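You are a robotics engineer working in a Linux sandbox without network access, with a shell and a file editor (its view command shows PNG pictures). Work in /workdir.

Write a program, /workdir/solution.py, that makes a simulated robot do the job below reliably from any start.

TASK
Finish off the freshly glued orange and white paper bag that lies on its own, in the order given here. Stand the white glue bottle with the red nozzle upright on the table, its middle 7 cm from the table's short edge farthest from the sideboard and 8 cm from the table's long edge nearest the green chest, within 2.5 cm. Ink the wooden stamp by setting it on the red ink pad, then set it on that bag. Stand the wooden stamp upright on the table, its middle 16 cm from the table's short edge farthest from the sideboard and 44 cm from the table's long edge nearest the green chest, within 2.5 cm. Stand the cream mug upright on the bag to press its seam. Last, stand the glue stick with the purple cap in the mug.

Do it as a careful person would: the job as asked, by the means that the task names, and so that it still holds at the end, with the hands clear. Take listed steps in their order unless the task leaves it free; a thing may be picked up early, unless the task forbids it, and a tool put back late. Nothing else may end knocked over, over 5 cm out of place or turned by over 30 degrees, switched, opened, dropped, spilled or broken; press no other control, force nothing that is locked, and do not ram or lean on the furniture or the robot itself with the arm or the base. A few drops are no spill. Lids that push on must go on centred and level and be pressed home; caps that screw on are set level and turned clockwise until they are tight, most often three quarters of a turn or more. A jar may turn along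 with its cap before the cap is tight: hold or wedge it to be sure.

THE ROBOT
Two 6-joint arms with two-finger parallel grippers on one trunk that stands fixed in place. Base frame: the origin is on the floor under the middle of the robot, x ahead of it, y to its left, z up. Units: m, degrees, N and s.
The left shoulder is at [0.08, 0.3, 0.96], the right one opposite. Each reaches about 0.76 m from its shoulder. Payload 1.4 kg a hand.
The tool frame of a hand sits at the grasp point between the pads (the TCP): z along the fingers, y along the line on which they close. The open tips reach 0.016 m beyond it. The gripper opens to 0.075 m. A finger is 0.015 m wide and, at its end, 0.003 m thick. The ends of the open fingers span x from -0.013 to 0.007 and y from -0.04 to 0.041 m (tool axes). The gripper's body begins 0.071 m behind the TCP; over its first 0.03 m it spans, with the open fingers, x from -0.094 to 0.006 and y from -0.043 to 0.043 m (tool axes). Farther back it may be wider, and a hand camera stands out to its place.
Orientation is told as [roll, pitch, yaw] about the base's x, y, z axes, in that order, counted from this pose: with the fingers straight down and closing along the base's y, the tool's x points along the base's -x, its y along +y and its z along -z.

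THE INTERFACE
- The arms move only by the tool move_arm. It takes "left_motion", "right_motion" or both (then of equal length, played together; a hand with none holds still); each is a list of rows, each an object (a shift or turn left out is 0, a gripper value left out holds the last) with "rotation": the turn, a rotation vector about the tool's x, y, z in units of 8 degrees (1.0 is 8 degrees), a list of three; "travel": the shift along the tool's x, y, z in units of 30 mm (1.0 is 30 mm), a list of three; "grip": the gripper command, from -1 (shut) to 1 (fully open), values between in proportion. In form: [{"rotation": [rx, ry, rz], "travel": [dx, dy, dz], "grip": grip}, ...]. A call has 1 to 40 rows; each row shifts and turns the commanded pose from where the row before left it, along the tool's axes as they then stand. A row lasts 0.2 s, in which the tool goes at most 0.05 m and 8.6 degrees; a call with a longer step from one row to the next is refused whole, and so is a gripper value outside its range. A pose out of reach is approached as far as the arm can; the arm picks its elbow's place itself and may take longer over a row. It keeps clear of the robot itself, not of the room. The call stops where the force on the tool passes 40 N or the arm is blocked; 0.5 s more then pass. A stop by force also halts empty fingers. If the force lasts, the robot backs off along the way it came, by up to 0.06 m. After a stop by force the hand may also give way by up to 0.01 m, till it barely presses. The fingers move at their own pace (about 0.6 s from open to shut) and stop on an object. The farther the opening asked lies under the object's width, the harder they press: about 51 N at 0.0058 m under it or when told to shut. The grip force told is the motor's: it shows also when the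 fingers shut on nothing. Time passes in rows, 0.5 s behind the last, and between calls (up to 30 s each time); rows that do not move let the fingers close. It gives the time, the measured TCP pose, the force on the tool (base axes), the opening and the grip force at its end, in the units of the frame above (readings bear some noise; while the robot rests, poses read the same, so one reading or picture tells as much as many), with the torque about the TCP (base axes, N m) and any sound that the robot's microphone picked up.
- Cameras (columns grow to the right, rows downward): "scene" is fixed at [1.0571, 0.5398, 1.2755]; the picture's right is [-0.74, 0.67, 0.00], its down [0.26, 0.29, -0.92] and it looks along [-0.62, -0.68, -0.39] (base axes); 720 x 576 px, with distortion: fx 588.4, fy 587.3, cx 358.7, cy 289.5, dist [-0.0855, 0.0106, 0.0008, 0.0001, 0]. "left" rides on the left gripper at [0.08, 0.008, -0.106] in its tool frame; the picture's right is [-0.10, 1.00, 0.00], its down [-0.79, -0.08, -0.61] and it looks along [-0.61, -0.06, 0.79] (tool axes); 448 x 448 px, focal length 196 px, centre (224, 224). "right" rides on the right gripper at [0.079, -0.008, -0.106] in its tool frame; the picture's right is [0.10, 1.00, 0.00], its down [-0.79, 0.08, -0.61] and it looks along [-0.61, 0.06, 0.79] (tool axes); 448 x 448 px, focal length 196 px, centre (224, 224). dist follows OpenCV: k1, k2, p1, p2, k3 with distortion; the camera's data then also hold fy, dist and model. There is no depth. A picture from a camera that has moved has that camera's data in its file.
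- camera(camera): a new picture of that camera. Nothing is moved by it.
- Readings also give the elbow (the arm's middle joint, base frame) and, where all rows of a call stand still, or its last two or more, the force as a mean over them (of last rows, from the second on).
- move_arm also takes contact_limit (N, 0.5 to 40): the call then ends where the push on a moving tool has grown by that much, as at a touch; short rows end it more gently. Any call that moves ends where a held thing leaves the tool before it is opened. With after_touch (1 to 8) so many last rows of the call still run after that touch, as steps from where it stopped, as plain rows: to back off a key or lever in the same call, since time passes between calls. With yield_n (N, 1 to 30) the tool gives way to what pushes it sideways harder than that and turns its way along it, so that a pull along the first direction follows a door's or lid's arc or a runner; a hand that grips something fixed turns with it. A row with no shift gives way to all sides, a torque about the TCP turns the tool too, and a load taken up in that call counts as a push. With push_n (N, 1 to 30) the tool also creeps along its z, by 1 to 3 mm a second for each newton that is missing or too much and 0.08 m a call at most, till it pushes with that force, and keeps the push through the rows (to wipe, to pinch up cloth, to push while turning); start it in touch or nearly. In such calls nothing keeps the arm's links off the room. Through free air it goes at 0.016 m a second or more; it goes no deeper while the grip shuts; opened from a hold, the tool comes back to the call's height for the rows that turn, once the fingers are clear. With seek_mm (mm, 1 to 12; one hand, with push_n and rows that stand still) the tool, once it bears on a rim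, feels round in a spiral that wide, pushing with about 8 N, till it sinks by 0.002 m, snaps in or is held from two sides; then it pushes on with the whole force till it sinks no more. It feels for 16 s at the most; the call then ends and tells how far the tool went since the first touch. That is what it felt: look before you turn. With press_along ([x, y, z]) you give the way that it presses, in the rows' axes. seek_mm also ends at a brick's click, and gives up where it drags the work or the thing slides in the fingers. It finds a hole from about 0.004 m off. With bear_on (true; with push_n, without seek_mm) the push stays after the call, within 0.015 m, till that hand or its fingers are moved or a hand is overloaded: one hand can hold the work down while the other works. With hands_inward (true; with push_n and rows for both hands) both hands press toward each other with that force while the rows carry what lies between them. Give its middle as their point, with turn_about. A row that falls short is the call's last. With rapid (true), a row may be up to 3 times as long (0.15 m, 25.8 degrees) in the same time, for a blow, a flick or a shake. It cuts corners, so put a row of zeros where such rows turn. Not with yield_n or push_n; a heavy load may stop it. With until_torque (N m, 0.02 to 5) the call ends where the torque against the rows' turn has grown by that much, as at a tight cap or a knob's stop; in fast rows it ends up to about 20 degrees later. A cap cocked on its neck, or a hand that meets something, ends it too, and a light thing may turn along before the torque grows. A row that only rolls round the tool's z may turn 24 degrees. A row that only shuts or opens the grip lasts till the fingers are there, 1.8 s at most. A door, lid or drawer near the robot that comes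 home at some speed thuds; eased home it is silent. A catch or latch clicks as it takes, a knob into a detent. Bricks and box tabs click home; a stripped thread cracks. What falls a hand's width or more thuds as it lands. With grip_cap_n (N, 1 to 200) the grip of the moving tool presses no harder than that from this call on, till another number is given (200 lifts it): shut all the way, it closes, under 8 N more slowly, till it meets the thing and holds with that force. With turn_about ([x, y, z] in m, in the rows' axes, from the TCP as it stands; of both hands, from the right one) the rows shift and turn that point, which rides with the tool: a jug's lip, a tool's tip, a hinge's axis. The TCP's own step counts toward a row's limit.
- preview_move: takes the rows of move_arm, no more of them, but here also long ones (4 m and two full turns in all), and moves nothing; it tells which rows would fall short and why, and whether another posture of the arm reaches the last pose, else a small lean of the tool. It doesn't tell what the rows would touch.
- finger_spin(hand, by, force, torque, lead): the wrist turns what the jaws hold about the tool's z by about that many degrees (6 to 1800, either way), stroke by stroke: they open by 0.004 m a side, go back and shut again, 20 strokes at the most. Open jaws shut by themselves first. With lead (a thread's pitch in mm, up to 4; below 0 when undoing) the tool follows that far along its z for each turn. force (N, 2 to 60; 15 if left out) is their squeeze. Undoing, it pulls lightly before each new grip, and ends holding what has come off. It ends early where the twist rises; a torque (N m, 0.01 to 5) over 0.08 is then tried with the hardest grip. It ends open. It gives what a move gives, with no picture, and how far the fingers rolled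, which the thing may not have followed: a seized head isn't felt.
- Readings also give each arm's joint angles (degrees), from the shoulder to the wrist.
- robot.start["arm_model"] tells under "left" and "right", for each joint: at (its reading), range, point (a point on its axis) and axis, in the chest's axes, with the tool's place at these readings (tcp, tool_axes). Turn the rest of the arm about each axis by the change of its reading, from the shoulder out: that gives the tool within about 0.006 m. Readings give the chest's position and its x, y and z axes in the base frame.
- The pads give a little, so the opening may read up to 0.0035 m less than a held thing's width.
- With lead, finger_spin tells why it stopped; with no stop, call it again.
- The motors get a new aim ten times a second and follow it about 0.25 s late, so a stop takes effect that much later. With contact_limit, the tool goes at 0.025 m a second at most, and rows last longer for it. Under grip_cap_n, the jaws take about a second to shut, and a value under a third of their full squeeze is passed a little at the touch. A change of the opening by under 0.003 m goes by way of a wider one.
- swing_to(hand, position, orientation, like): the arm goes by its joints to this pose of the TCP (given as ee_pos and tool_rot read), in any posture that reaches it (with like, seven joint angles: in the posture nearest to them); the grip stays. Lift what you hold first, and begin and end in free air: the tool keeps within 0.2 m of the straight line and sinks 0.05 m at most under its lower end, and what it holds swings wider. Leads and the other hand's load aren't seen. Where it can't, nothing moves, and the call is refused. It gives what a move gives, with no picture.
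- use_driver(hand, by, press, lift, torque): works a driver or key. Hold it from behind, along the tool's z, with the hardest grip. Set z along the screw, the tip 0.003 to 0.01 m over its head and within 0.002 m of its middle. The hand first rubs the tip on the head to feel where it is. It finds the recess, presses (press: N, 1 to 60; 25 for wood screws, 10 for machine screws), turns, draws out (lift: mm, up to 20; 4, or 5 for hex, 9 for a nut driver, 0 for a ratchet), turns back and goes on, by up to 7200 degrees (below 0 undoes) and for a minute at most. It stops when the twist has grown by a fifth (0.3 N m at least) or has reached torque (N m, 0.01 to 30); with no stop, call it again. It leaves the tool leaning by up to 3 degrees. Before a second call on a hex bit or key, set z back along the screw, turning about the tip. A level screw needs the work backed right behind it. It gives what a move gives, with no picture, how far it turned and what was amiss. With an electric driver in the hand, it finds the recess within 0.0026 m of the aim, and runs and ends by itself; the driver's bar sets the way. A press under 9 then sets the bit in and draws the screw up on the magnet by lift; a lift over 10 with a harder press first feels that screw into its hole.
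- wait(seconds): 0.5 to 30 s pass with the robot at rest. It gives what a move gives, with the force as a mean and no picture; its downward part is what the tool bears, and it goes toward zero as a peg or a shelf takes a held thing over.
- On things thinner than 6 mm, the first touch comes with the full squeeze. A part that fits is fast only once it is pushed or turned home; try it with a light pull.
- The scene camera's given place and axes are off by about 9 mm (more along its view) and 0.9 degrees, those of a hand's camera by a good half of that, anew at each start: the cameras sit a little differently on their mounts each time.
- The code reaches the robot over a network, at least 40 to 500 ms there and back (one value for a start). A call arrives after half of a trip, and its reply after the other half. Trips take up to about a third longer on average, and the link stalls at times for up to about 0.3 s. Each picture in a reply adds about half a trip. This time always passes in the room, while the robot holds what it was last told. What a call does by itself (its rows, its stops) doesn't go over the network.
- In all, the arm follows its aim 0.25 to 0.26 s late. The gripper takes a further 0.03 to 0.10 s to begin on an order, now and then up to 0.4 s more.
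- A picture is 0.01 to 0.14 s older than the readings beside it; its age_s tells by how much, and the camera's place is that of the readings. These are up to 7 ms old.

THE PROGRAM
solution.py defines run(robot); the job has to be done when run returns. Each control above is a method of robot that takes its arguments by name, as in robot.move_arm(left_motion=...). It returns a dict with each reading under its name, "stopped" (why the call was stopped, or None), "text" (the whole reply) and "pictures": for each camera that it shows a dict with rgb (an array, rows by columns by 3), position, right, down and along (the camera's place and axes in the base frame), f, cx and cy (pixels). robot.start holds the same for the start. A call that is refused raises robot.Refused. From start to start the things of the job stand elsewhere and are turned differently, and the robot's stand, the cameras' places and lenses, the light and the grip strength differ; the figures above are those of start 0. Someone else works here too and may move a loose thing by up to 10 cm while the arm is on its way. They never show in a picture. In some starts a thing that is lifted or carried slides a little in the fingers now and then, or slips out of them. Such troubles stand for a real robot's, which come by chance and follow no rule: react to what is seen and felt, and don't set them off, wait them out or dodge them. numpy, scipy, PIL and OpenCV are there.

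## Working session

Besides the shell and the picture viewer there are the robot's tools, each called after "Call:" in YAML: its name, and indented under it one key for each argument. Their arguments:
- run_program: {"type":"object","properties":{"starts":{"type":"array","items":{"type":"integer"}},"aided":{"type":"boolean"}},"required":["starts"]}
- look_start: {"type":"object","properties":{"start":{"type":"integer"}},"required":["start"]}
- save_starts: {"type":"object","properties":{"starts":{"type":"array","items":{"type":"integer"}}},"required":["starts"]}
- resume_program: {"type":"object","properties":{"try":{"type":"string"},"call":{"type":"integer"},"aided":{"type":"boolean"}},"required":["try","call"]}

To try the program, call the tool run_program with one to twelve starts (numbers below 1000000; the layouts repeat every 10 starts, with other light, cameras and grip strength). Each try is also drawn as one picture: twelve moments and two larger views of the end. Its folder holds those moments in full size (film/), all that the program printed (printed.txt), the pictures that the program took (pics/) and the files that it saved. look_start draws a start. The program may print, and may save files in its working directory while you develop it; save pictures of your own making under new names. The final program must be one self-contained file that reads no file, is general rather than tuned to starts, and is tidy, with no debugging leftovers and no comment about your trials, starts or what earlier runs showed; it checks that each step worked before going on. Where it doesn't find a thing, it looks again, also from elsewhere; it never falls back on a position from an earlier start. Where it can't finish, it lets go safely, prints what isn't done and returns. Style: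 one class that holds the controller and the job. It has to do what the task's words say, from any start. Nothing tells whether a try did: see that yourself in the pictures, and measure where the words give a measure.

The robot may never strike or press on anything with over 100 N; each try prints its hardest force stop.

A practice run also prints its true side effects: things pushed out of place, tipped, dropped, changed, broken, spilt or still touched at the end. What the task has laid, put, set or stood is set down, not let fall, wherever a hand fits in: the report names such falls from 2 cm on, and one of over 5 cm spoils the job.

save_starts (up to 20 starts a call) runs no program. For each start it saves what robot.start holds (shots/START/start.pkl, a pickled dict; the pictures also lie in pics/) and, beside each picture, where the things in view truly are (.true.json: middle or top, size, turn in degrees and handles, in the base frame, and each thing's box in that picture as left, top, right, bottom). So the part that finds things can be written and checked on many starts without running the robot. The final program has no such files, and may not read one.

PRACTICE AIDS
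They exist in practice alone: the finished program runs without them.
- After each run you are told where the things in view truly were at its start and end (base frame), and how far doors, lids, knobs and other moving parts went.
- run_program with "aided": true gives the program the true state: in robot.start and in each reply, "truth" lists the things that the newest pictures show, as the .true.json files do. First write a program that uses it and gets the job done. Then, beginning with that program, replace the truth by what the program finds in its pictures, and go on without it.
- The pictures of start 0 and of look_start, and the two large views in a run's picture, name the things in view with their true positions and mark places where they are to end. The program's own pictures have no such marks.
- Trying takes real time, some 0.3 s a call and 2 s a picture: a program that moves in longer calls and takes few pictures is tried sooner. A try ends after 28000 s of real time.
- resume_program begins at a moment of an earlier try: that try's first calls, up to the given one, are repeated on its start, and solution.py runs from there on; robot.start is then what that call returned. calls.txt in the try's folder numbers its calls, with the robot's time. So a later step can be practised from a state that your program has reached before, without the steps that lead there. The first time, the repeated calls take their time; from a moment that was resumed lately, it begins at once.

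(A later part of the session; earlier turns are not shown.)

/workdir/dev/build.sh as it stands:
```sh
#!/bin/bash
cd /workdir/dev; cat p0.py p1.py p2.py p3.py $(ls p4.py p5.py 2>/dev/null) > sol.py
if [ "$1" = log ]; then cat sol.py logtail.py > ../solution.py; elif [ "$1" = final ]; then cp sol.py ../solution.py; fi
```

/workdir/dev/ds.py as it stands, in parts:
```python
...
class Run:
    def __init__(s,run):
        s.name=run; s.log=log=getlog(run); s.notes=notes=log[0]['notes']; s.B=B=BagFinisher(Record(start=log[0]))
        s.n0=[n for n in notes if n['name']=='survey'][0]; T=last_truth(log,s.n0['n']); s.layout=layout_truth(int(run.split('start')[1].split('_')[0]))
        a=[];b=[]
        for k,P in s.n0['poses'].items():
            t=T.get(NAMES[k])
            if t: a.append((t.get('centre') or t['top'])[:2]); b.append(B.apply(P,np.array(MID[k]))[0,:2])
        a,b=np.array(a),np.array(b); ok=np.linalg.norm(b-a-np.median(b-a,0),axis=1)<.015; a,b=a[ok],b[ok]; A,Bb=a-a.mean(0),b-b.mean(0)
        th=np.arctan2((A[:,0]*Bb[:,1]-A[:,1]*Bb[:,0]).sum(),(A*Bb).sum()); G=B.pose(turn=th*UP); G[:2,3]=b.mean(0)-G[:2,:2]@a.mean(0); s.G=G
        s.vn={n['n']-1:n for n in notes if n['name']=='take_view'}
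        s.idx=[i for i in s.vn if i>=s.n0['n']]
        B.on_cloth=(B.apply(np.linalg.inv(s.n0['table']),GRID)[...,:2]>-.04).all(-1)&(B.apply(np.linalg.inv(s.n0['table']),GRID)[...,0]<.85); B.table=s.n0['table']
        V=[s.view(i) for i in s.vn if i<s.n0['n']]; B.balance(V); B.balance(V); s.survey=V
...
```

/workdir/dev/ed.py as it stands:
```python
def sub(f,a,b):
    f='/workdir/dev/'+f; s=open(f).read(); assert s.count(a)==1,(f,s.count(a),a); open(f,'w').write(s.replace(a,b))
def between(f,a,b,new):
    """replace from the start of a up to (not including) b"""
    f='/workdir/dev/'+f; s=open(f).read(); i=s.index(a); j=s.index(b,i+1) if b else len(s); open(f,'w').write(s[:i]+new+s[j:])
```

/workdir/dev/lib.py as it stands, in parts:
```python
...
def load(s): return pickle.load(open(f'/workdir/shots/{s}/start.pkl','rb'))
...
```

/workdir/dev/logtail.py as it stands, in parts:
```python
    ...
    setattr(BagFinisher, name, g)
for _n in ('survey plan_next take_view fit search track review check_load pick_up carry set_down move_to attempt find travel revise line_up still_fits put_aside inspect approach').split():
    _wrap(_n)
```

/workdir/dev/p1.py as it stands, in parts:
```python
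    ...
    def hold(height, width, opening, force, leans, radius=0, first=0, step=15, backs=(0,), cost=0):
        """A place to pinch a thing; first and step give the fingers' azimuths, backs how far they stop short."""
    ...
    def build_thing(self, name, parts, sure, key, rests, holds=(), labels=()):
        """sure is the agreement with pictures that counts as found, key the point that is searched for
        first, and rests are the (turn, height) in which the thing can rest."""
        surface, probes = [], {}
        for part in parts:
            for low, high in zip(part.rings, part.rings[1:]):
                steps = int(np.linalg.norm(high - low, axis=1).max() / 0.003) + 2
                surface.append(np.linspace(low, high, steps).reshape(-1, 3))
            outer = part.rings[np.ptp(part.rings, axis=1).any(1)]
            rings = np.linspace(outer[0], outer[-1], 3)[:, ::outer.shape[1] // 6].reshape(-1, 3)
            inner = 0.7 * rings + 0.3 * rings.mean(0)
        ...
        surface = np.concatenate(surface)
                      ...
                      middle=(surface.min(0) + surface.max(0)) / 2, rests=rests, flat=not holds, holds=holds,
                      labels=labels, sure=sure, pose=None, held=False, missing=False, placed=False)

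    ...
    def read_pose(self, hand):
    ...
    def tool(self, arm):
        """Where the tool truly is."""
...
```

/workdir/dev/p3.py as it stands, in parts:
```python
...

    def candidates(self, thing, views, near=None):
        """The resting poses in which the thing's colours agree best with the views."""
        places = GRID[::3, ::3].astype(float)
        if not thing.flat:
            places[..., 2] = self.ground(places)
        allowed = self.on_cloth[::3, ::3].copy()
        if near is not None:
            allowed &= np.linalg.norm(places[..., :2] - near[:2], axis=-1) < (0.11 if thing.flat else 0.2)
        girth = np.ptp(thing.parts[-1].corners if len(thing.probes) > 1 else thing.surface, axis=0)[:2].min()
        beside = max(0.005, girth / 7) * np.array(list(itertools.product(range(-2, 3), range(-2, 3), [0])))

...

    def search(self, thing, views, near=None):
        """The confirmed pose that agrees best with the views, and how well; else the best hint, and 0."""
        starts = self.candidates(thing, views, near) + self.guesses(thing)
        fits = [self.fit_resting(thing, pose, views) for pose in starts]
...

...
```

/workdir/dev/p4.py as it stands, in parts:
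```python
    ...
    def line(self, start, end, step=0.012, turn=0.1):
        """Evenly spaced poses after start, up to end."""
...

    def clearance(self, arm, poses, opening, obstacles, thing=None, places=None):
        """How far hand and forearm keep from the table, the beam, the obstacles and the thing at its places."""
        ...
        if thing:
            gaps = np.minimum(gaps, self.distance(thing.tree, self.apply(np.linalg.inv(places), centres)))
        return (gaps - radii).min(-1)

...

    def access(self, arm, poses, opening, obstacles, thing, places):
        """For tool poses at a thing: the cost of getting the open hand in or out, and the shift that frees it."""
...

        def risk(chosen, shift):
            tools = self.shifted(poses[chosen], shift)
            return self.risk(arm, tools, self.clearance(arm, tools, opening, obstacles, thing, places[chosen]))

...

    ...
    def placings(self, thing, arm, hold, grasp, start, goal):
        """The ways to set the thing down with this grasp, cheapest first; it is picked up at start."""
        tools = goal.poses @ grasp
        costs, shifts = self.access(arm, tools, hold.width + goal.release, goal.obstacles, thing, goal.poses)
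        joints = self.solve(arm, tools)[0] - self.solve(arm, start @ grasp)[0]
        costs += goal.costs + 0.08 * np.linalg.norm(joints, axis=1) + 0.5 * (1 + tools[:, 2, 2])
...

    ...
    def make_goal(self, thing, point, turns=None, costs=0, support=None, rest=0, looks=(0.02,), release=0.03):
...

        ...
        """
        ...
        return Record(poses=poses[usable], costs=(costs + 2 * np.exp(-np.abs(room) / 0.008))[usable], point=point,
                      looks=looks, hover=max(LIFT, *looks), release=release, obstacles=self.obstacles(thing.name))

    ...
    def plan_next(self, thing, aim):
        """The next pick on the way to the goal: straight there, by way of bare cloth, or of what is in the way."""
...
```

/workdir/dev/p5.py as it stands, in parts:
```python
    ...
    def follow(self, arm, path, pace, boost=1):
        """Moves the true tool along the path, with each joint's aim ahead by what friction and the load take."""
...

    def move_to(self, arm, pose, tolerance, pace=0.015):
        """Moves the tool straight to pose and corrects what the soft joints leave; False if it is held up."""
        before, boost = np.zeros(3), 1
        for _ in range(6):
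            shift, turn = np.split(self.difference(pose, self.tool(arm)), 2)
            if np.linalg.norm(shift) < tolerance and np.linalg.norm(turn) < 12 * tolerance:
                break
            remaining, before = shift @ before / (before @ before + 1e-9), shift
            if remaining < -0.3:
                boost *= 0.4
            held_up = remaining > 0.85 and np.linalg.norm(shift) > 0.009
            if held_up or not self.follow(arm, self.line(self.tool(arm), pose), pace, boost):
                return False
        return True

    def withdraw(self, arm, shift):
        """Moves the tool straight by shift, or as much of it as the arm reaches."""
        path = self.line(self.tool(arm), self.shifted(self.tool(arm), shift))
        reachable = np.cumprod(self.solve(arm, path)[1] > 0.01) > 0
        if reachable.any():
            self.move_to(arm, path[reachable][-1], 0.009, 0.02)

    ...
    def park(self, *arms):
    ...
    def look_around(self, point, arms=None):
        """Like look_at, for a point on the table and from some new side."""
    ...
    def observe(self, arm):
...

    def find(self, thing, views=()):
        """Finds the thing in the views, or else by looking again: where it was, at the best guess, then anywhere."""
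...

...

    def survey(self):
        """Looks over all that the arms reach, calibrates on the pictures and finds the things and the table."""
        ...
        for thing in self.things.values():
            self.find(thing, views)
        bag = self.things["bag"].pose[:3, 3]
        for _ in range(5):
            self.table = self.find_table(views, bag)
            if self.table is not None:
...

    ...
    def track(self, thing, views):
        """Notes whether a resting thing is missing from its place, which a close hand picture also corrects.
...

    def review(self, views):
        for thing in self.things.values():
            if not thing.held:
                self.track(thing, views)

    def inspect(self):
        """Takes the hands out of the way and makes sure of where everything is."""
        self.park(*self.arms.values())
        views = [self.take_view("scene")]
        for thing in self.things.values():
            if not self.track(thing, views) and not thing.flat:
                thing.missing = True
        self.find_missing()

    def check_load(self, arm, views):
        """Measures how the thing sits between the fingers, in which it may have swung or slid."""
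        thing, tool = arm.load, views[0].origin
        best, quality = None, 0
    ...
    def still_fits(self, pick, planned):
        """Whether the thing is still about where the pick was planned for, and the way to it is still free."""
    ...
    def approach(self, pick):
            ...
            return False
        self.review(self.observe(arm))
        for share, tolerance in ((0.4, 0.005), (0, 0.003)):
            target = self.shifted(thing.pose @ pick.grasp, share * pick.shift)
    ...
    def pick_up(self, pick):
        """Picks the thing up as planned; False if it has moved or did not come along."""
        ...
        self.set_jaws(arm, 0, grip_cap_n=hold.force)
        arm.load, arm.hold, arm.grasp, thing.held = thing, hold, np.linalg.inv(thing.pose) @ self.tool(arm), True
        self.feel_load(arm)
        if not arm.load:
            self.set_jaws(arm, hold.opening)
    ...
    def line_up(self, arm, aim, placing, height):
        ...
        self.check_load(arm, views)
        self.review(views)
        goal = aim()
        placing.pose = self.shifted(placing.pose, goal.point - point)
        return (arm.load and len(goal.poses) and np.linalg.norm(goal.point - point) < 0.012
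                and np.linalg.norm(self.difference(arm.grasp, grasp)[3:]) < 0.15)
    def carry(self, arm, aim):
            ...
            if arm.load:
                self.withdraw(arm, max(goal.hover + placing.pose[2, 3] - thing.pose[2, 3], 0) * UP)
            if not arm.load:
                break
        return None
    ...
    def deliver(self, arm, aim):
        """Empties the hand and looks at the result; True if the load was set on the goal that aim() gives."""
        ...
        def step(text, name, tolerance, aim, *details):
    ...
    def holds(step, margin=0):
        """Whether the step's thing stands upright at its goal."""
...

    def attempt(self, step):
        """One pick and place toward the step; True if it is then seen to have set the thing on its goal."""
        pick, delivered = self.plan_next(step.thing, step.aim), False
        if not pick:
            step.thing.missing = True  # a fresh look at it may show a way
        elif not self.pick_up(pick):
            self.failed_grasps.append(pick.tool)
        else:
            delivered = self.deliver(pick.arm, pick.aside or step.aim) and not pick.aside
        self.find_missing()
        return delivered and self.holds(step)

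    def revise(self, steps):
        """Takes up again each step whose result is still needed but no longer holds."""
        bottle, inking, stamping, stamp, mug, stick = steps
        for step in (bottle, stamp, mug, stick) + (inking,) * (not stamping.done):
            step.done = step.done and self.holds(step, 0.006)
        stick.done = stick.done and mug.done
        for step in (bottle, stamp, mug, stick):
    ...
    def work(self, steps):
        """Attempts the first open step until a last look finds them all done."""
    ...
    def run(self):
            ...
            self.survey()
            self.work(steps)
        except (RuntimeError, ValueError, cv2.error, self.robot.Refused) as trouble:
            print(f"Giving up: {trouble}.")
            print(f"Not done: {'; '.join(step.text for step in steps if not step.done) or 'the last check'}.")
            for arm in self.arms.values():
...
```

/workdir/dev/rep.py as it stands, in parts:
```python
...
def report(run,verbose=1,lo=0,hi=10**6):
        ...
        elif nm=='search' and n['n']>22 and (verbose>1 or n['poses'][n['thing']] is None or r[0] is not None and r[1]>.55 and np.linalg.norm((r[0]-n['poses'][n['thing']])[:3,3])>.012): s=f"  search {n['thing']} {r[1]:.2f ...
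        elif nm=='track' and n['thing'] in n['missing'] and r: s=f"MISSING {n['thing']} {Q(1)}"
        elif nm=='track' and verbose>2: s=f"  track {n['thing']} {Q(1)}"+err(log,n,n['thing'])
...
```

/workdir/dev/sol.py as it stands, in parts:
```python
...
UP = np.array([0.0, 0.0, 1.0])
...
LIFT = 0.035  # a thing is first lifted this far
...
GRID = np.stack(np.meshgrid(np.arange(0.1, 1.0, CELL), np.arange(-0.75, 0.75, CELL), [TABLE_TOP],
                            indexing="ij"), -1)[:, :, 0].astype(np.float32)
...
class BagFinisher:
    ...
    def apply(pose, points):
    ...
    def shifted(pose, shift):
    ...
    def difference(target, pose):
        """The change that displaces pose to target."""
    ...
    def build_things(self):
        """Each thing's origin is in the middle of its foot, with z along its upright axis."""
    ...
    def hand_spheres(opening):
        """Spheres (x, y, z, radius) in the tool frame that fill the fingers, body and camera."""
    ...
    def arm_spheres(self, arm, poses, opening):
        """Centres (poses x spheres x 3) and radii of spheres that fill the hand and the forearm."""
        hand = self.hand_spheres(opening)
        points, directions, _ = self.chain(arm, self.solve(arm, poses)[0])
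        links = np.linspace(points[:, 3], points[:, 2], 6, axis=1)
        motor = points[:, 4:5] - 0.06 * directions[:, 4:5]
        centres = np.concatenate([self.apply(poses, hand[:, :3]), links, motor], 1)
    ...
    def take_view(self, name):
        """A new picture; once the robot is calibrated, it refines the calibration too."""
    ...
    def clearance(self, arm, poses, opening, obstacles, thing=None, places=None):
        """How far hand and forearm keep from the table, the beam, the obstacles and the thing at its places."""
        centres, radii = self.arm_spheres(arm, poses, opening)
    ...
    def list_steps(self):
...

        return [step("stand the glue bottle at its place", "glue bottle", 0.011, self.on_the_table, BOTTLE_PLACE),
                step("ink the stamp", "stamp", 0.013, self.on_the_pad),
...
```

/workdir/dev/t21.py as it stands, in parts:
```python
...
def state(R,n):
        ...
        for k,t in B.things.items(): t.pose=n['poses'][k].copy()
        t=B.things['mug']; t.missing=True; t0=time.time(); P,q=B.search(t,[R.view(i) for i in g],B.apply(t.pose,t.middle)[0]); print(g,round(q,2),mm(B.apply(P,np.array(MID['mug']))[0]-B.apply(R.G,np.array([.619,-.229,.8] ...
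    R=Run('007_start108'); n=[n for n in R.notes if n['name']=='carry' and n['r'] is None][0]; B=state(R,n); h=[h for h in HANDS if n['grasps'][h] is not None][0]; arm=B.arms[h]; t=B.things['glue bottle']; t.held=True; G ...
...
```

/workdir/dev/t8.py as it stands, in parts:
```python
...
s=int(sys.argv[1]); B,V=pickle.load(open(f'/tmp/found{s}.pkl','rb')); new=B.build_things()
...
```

```bash
cd /workdir/dev && python - <<'E'
from ed import *
# search within a radius of the last place
sub('p3.py','def candidates(self, thing, views, near=None):\n        """The resting poses in which the thing\'s colours agree best with the views."""','def candidates(self, thing, views, radius):\n        """The resting poses, within radius of its last place, in which the thing\'s colours agree best with the views."""')
sub('p3.py','''        allowed = self.on_cloth[::3, ::3].copy()
        if near is not None:
            allowed &= np.linalg.norm(places[..., :2] - near[:2], axis=-1) < (0.11 if thing.flat else 0.2)
''','''        allowed = self.within(thing, radius)[::3, ::3]
''')
sub('p3.py','    def candidates(','''    def within(self, thing, radius):
        """The cloth's grid cells within radius of the thing's last place, or all if it has not been seen yet."""
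        if thing.pose is None:
            return self.on_cloth
        return self.on_cloth & (np.linalg.norm((GRID - self.apply(thing.pose, thing.key))[..., :2], axis=-1) < radius)

    def candidates(''')
sub('p3.py','def search(self, thing, views, near=None):','def search(self, thing, views, radius):')
sub('p3.py','self.candidates(thing, views, near)','self.candidates(thing, views, radius)')
sub('p1.py','held=False, missing=False','held=False, missing=True')
between('p5.py','    def find(self','    def survey(','''    def recognise(self, thing, views, effort=0):
        """Searches the views for a missing thing, the wider the more effort; returns the likeliest pose."""
        pose, quality = self.search(thing, views, 0.17 + 0.04 * effort)
        if quality > thing.sure * (1 - 0.025 * effort):
            if thing.pose is not None and np.linalg.norm((pose - thing.pose)[:3, 3]) < 0.008:
                thing.sure *= 0.93  # it was there all along, so it shows less well than expected
            thing.pose, thing.missing = pose, False
        return pose

    def find(self, thing, views=()):
        """Finds the thing in the views, or else by looking again: at the best hint and elsewhere by turns."""
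        hint, looks = self.recognise(thing, views) if views else thing.pose, []
        for effort in range(9):
            if not thing.missing:
                break
            if hint is None or effort % 3 == 2:
                reachable = np.linalg.norm(GRID[..., :2], axis=-1) < 0.75
                point = self.random.choice(GRID[self.within(thing, 0.1 + 0.03 * effort) & reachable])
            else:
                point = self.apply(hint, thing.middle)[0]
            looks = looks[-1:] + self.look_around(point)
            hint = self.recognise(thing, looks + [self.take_view("scene")], effort)

    def missing(self):
        return [thing for thing in self.things.values() if thing.missing]

    def find_missing(self):
        for thing in self.missing():
            self.find(thing)

    def find_with_load(self, arm):
        """Looks for what is missing from a little higher up, without tilting the load."""
        views = []
        for rise in (0, 0.04, 0.04):
            if arm.load and self.missing():
                self.withdraw(arm, rise * UP)
                views = views[::2] + self.observe(arm)
                for thing in self.missing():
                    self.recognise(thing, views)

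''')
sub('p5.py','''            self.find(thing, views)
''','''            self.find(thing, views)
            if thing.missing:
                raise RuntimeError(f"I cannot find the {thing.name}")
''')
between('p5.py','    def review(','    def check_load(','''    def review(self, views):
        """Tracks all resting things; False if one of them has just gone missing."""
        resting = [thing for thing in self.things.values() if not (thing.held or thing.missing)]
        for thing in resting:
            self.track(thing, views)
        return not any(thing.missing for thing in resting)

    def inspect(self):
        """Takes the hands out of the way and makes sure of where everything is."""
        self.park(*self.arms.values())
        views = [self.take_view("scene")]
        for thing in self.things.values():
            if not self.track(thing, views) and not thing.flat:
                thing.missing = True
        self.find_missing()

''')
between('p5.py','    def move_to(','    def withdraw(','''    def move_to(self, arm, pose, tolerance, pace=0.015):
        """Moves the tool straight to pose and corrects what the soft joints leave; False if it is held up."""
        before, boost = np.zeros(3), 1
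        for _ in range(6):
            shift, turn = np.split(self.difference(pose, self.tool(arm)), 2)
            distance = np.linalg.norm(shift)
            if distance < tolerance and np.linalg.norm(turn) < 12 * tolerance:
                break
            remaining, before = shift @ before / (before @ before + 1e-9), shift
            if remaining < -0.3:
                boost *= 0.4
            lead = (arm.command - self.read_pose(arm.hand))[:3, 3] @ shift / distance
            strained = lead > 0.003 + 0.036 * np.linalg.norm(pose[:2, 3] - arm.base[:2])
            if strained and remaining > 0.85 and distance > 0.008:
                return False
            if not self.follow(arm, self.line(self.tool(arm), pose), pace, boost):
                return False
        return True

''')
between('p5.py','        self.review(self.observe(arm))\n        for share','        gone = ','''        undisturbed = self.review(self.observe(arm))
        for share, tolerance in ((0.4, 0.005), (0, 0.003)):
            target = self.shifted(thing.pose @ pick.grasp, share * pick.shift)
            if not (undisturbed and self.still_fits(pick, planned) and self.move_to(arm, target, tolerance)):
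                break
            self.track(thing, [self.take_view(arm.hand)] if share else self.observe(arm))
        else:
            if self.still_fits(pick, planned) and self.move_to(arm, thing.pose @ pick.grasp, 0.003):
                return True
''')
sub('p5.py','''        self.review(views)
        goal = aim()''','''        undisturbed, goal = self.review(views), aim()''')
sub('p5.py','return (arm.load and len(goal.poses) and np','return (arm.load and undisturbed and len(goal.poses) and np')
sub('p5.py','''thing.pose[2, 3], 0) * UP)
            if not arm.load:''','''thing.pose[2, 3], 0) * UP)
            self.find_with_load(arm)
            if not arm.load:''')
sub('p5.py','''        arm.load, arm.hold, arm.grasp, thing.held = thing, hold, np.linalg.inv(thing.pose) @ self.tool(arm), True
''','''        arm.load, arm.hold, arm.grasp, thing.held = thing, hold, np.linalg.inv(thing.pose) @ self.tool(arm), True
        arm.grasp = arm.grasp @ self.pose((np.linalg.inv(arm.grasp) @ pick.grasp)[:3, 3] * (0, 1, 0))  # the jaws centre it
''')
between('p5.py','    def attempt(','    def revise(','''    def attempt(self, step):
        """One pick and place toward the step; True if it is then seen to have set the thing on its goal."""
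        needed = [self.things[name] for name in (step.thing.name, step.aim().support) if name]
        for thing in needed:
            if thing.missing:
                raise RuntimeError(f"I cannot find the {thing.name}")
        pick, delivered = self.plan_next(step.thing, step.aim), False
        if not pick:
            for thing in needed:
                thing.missing = True  # a fresh look may show a way
        elif not self.pick_up(pick):
            self.failed_grasps.append(pick.tool)
        else:
            delivered = self.deliver(pick.arm, pick.aside or step.aim) and not pick.aside
        self.find_missing()
        return delivered and not step.thing.missing and self.holds(step)

''')
sub('p5.py','''            self.work(steps)
''','''            self.work(steps)
            for thing in self.missing():
                print(f"Not checked at the end: the {thing.name}, which I no longer see.")
''')
sub('p4.py','looks=looks, hover=max(LIFT, *looks), release=release, obstacles','support=support, looks=looks, hover=max(LIFT, *looks), release=release,\n                      obstacles')
# a held thing cannot truly be inside the hand
sub('p4.py','def clearance(self, arm, poses, opening, obstacles, thing=None, places=None):','def clearance(self, arm, poses, opening, obstacles, thing=None, places=None, give=0):')
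sub('p4.py','self.apply(np.linalg.inv(places), centres)))','self.apply(np.linalg.inv(places), centres)) + give)')
sub('p4.py','def access(self, arm, poses, opening, obstacles, thing, places):','def access(self, arm, poses, opening, obstacles, thing, places, give=0):')
sub('p4.py','obstacles, thing, places[chosen]))','obstacles, thing, places[chosen], give))')
sub('p4.py','''        tools = goal.poses @ grasp
        costs, shifts = self.access(arm, tools, hold.width + goal.release, goal.obstacles, thing, goal.poses)
''','''        tools, opening = goal.poses @ grasp, hold.width + goal.release
        give = 0.006 if thing.held else 0  # what is already in the hand does not collide with it
        costs, shifts = self.access(arm, tools, opening, goal.obstacles, thing, goal.poses, give)
''')
sub('logtail.py',"'survey plan_next","'recognise survey plan_next")
sub('rep.py',"elif nm=='track' and n['thing'] in n['missing'] and r:","elif nm=='track' and n['thing'] in n.get('missing',()) and r:")
sub('ds.py',"s.vn={n['n']","for t in B.things.values(): t.missing=False\n        s.vn={n['n']")
E
./build.sh; cat t3.py t8.py | head -70; sed -i "s/,B.apply(t.pose,t.middle)\[0\]); print(g/,.17); print(g/" t21.py;  export OMP_NUM_THREADS=1 OPENBLAS_NUM_THREADS=1; timeout 550 python t21.py | tail -10
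```

```text
from off import *
import multiprocessing as mp
cv2.setNumThreads(1)
def job(s):
    B,V=pickle.load(open(f'/tmp/cal{s}.pkl','rb')); B.things=B.build_things(); B.failed_grasps=[]; T=layout_truth(s); views=V+B.scenes[-1:]
    B.map_cloth(views); out=f'{s}: '; t=time.time(); D=[]
    for n,th in B.things.items():
        F=[B.fit_resting(th,p,views) for p in B.candidates(th,views)]; th.pose,q=B.search(th,views)
        tp=true_pose(T,n); d=B.difference(th.pose,tp); D.append(d[:3])
        wrong=max([f[1] or 0 for f in F if np.linalg.norm(B.apply(f[0],th.middle)-B.apply(tp,th.middle))>.03 or abs(abs(f[0][2,2])-abs(tp[2,2]))>.3],default=0)
        ang=np.degrees(d[5]); 
        if n not in('mug','glue bottle'): ang=(ang+90)%180-90
        if n=='glue bottle': ang=np.degrees(np.arccos(th.pose[:3,2]@tp[:3,2]))+100*(abs(th.pose[2,1])<.8)
        out+=f'{n[-5:]} {q:.2f}/{wrong:.2f} '+(f's{B.surrounded(th,th.pose[None],views)[0]:.2f} ' if th.flat else '')+('BAD ' if np.linalg.norm(d[:3])>.02 else '')
    sc=0; tb=B.find_table(views,B.things['bag'].pose[:3,3]); o,R=table(s); B.table=tb; B.map_clutter()
    g=[(B.apply(tb,np.array([*p,0]))[0]-(o+R@[*p,0]))[:2]*1000 for p in(BOTTLE_PLACE,STAMP_PLACE)]
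    out+=f'table {g[0].round()} {g[1].round()} t{time.time()-t:.0f}'
    for v in V+B.scenes: v.colours={}
    pickle.dump((B,V),open(f'/tmp/found{s}.pkl','wb'))
    return out
if __name__=='__main__':
    with mp.Pool(2) as p:
        for o in p.imap(job,RUNS): print(o)
# whole job on a kinematic stand-in with perception stubbed out
from off import *
from fake import Fake
s=int(sys.argv[1]); B,V=pickle.load(open(f'/tmp/found{s}.pkl','rb')); new=B.build_things()
for n in new: new[n].pose=B.things[n].pose
B.things=new; B.failed_grasps=[]
st={**getlog(f'005_start{s}')[0],**B.reading}; F=Fake(st); F.wait=lambda seconds:dict(F.r); B.robot=F
for h,a in B.arms.items(): a.command=B.read_pose(h)
mv=F.move_arm; calls=[0]
def move(**kw):
    r=mv(**kw); calls[0]+=1
    for h in HANDS:
        if r[h+'_grip_width']<1e-4: F.r[h+'_grip_width']=r[h+'_grip_width']=.04
    return r
F.move_arm=move
B.survey=lambda:None; B.take_view=lambda n:None; B.track=lambda t,v:True; B.check_load=lambda a,v:None
at=B.attempt
def attempt(step):
    r=at(step); print(step.text,r,calls[0],F.n,flush=True); return r
B.attempt=attempt
def spy(name):
    f=getattr(B,name)
    def g(*a,**k):
        r=f(*a,**k)
        if not r and len(sys.argv)>2:
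            x=''
            if name=='still_fits':
                p=a[0]; path=B.line(B.tool(p.arm),p.thing.pose@p.grasp); x=(B.clearance(p.arm,path,p.hold.opening,B.obstacles(p.thing.name),p.thing,p.thing.pose)*1000,B.solve(p.arm,path)[1]*100)
            if name=='move_to': x=B.difference(a[1],B.tool(a[0]))*1000
            print('   ',name,r,x)
        return r
    setattr(B,name,g)
for n in 'still_fits move_to travel line_up carry set_down pick_up holds'.split(): spy(n)
import sol; sol.MOST_TRIES=4
B.run(); print('min slack',min(x[2] for x in F.trace))
[ 266 -242 750] 24 0 []
[430 60 750] 24 0 []
[ 520 -240 750] 24 0 []
[310 60 750] 24 0 []
[ 340 -160 750] 24 0 []
[430 60 750] 2 0 []
[ 520 -240 750] 2 0 []
[310 60 750] 3 0 []
[ 340 -160 750] 4 0 []
clear [0.] 0.3864042387967901
```

```bash
cd /workdir/dev && cat > t22.py <<'E'
from t21 import *
np.set_printoptions(precision=3)
R=Run('007_start108'); n=[n for n in R.notes if n['name']=='carry' and n['r'] is None][0]; B=state(R,n); h='right'; arm=B.arms[h]; t=B.things['glue bottle']; t.held=True; G=n['grasps'][h]
for G in (G,[m for m in R.notes if m['name']=='plan_next' and m['n']<n['n']][-1]['r']['grasp']):
    S=B.hand_spheres(.083); d=t.tree.query(B.apply(G,S[:,:3]))[0]-S[:,3]; print(G[:3].ravel(),d.min(),S[d.argmin()])
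E
export OMP_NUM_THREADS=1 OPENBLAS_NUM_THREADS=1; timeout 550 python t22.py
```

```text
[ 0.006  1.     0.018 -0.002  0.784  0.006 -0.62  -0.004 -0.62   0.018 -0.784  0.064] -0.009949545052648525 [-0.034  0.    -0.074  0.026]
[ 0.     1.    -0.     0.     0.574 -0.    -0.819  0.009 -0.819  0.    -0.574  0.065] 0.013235393354177432 [-0.056  0.    -0.074  0.026]
```

```bash
cd /workdir/dev && python - <<'E'
from ed import *
sub('p4.py','''        give = 0.006 if thing.held else 0  # what is already in the hand does not collide with it
''','''        hand = self.hand_spheres(opening)
        gap = (self.distance(thing.tree, self.apply(grasp, hand[:, :3])) - hand[:, 3]).min()
        give = max(0.003 - gap, 0) * thing.held  # what is already in the hand does not collide with it
''')
sub('t3.py',"B.things=B.build_things(); B.failed_grasps=[];","B.things=B.build_things();")
sub('t3.py',"B.candidates(th,views)]; th.pose,q=B.search(th,views)","B.candidates(th,views,1)]; th.pose,q=B.search(th,views,1); th.missing=False")
sub('t8.py',"new[n].pose=B.things[n].pose","new[n].pose=B.things[n].pose; new[n].missing=False")
E
./build.sh; export OMP_NUM_THREADS=1 OPENBLAS_NUM_THREADS=1; timeout 550 python t21.py | tail -10 | head -3; cat t2.py; timeout 500 python t2.py 2>&1 | cut -c1-200; timeout 300 python t3.py
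```

```text
[ 266 -242 750] 24 6 [True, True, True, True, True, True]
[430 60 750] 24 6 [True, True, True, True, True, True]
[ 520 -240 750] 24 9 [True, True, True, True, True, True, True, True]
from off import *
import multiprocessing as mp
cv2.setNumThreads(1)
def job(s):
    B,V,log=survey_views(f'005_start{s}'); t=time.time(); B.calibrate(V)
    out=f'{s} matched {len(B.matched)} t {time.time()-t:.0f} res '+str(np.array([np.linalg.norm((v.change-v.effects@B.error[v.arm.errors])[:3])*1000 for v in B.matched]).max().round(1))
    for a in B.arms.values():
        d=B.difference(a.mount,a.given_mount); out+=f' {d[:3]*1000}'
    B.robot=None
    for v in V+B.scenes: v.colours={}
    pickle.dump((B,V),open(f'/tmp/cal{s}.pkl','wb'))
    return out
if __name__=='__main__':
    with mp.Pool(2) as p:
        for o in p.imap(job,RUNS): print(o)
0 matched 10 t 24 res 1.9 [2.7 0.  0.4] [ 1.3  3.3 -5.4]
1 matched 9 t 24 res 1.2 [-1.2  4.3 -6.4] [ 0.3 -3.9 -0.1]
2 matched 10 t 26 res 1.6 [ 7.9  5.1 -3.1] [ 9.7 -6.2 -8. ]
3 matched 10 t 18 res 1.9 [-3.8  6.5 -3.9] [-8.2  7.1  0.7]
4 matched 10 t 24 res 2.0 [ 3.9  2.5 -6.2] [ 0.8 -2.8  1.7]
5 matched 10 t 22 res 2.4 [ 1.5  0.4 -0.9] [-4.7 -2.7 -0.9]
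8 matched 10 t 24 res 1.7 [ 7.7  0.9 -4.5] [ 7.1 -2.9 -2.1]
9 matched 10 t 22 res 1.9 [-4.4  3.   9.6] [0.7 2.9 7.8]
11 matched 9 t 18 res 1.2 [-7.8 -0.5  1.9] [ 6.1 -2.6 -7.5]
16 matched 10 t 19 res 0.7 [ 5.  -1.4 -1.8] [-2.   3.4 -0.5]
0: stick 0.64/0.00 ottle 0.82/0.27 stamp 0.89/0.49 mug 0.85/0.75 k pad 0.99/0.60 s0.08 bag 0.98/0.59 s0.03 table [-5. -7.] [-5. -7.] t18
1: stick 0.83/0.00 ottle 0.86/0.22 stamp 0.87/0.61 mug 0.88/0.21 k pad 0.95/0.69 s0.06 bag 0.99/0.62 s0.01 table [ 5. -7.] [ 6. -8.] t16
2: stick 0.75/0.00 ottle 0.84/0.20 stamp 0.85/0.42 mug 0.86/0.35 k pad 0.98/0.52 s0.07 bag 0.99/0.65 s0.09 table [-11.   0.] [-11.   0.] t19
3: stick 0.81/0.19 ottle 0.65/0.22 stamp 0.88/0.49 mug 0.83/0.83 k pad 0.96/0.63 s0.08 bag 0.98/0.58 s0.02 table [11. -1.] [11. -1.] t19
4: stick 0.79/0.15 ottle 0.87/0.27 stamp 0.89/0.48 mug 0.87/0.36 k pad 0.98/0.55 s0.08 bag 0.99/0.72 s0.02 table [-4. -8.] [ -3. -15.] t20
5: stick 0.69/0.00 ottle 0.89/0.15 stamp 0.91/0.50 mug 0.90/0.46 k pad 0.96/0.48 s0.07 bag 0.99/0.61 s0.02 table [10. -5.] [10. -5.] t18
8: stick 0.72/0.64 ottle 0.85/0.24 stamp 0.92/0.49 mug 0.77/0.33 k pad 0.98/0.41 s0.08 bag 0.99/0.55 s0.04 table [-2. -5.] [-5.  8.] t19
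9: stick 0.69/0.16 ottle 0.86/0.29 stamp 0.87/0.49 mug 0.85/0.45 k pad 0.98/0.39 s0.07 bag 0.98/0.59 s0.04 table [-6. -1.] [-6. -1.] t18
11: stick 0.83/0.00 ottle 0.86/0.13 stamp 0.85/0.34 mug 0.94/0.35 k pad 0.96/0.55 s0.04 bag 0.97/0.45 s0.02 table [  6. -11.] [  4. -10.] t18
16: stick 0.74/0.00 ottle 0.89/0.18 stamp 0.90/0.65 mug 0.91/0.82 k pad 0.98/0.52 s0.06 bag 0.98/0.59 s0.03 table [-6.  0.] [-6.  0.] t19
```

```bash
cd /workdir/dev && export OMP_NUM_THREADS=1 OPENBLAS_NUM_THREADS=1; (for s in 0 1 2 3 4; do echo $s $(timeout 200 python t8.py $s | tail -9 | sed 's/stand the //' | tr '\n' ';'); done > /tmp/a.txt &  for s in 8 5 9 16; do echo $s $(timeout 250 python t8.py $s | tail -9| sed 's/stand the //' | tr '\n' ';'); done > /tmp/b.txt; wait); cat /tmp/a.txt /tmp/b.txt | sed 's/ at its place//g; s/glue //g'
```

```text
0 bottle True 19 75;ink the stamp True 47 172;stamp the bag True 73 272;stamp True 93 342;mug on the bag True 117 416;stick in the mug True 141 502;min slack 0.02992746936317401;
1 bottle True 25 99;ink the stamp True 50 183;stamp the bag True 72 272;stamp True 94 357;mug on the bag True 118 426;stick in the mug True 143 504;min slack 0.11046819087951296;
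2 bottle True 26 108;ink the stamp True 49 183;stamp the bag True 73 251;stamp True 94 349;mug on the bag True 119 423;stick in the mug True 143 501;min slack 0.068494046297838;
3 bottle True 20 74;ink the stamp True 45 156;stamp the bag True 69 227;stamp True 91 301;mug on the bag True 116 379;stick in the mug True 140 466;min slack 0.10711504298587249;
4 bottle True 17 68;ink the stamp True 43 153;stamp the bag True 68 222;stamp True 93 308;mug on the bag True 118 382;stick in the mug True 142 454;min slack 0.03480335103725822;
8 bottle False 23 70;bottle False 45 142;bottle True 65 241;ink the stamp True 91 345;stamp the bag True 118 444;stamp True 142 522;mug on the bag True 168 601;stick in the mug True 193 713;min slack 0.13775024158113638;
5 bottle True 21 76;ink the stamp True 46 169;stamp the bag True 70 238;stamp True 95 336;mug on the bag True 120 409;stick in the mug True 144 486;min slack 0.12869419754390748;
9 bottle True 20 69;ink the stamp True 47 164;stamp the bag True 72 259;stamp True 96 341;mug on the bag True 120 417;stick in the mug True 146 503;min slack 0.09697429412006002;
16 bottle True 20 73;ink the stamp True 47 167;stamp the bag True 72 263;stamp True 96 339;mug on the bag True 121 417;stick in the mug True 146 503;min slack 0.14541086155591093;
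```

```bash
cd /workdir/dev && ./build.sh log
```

```text
(no output)
```

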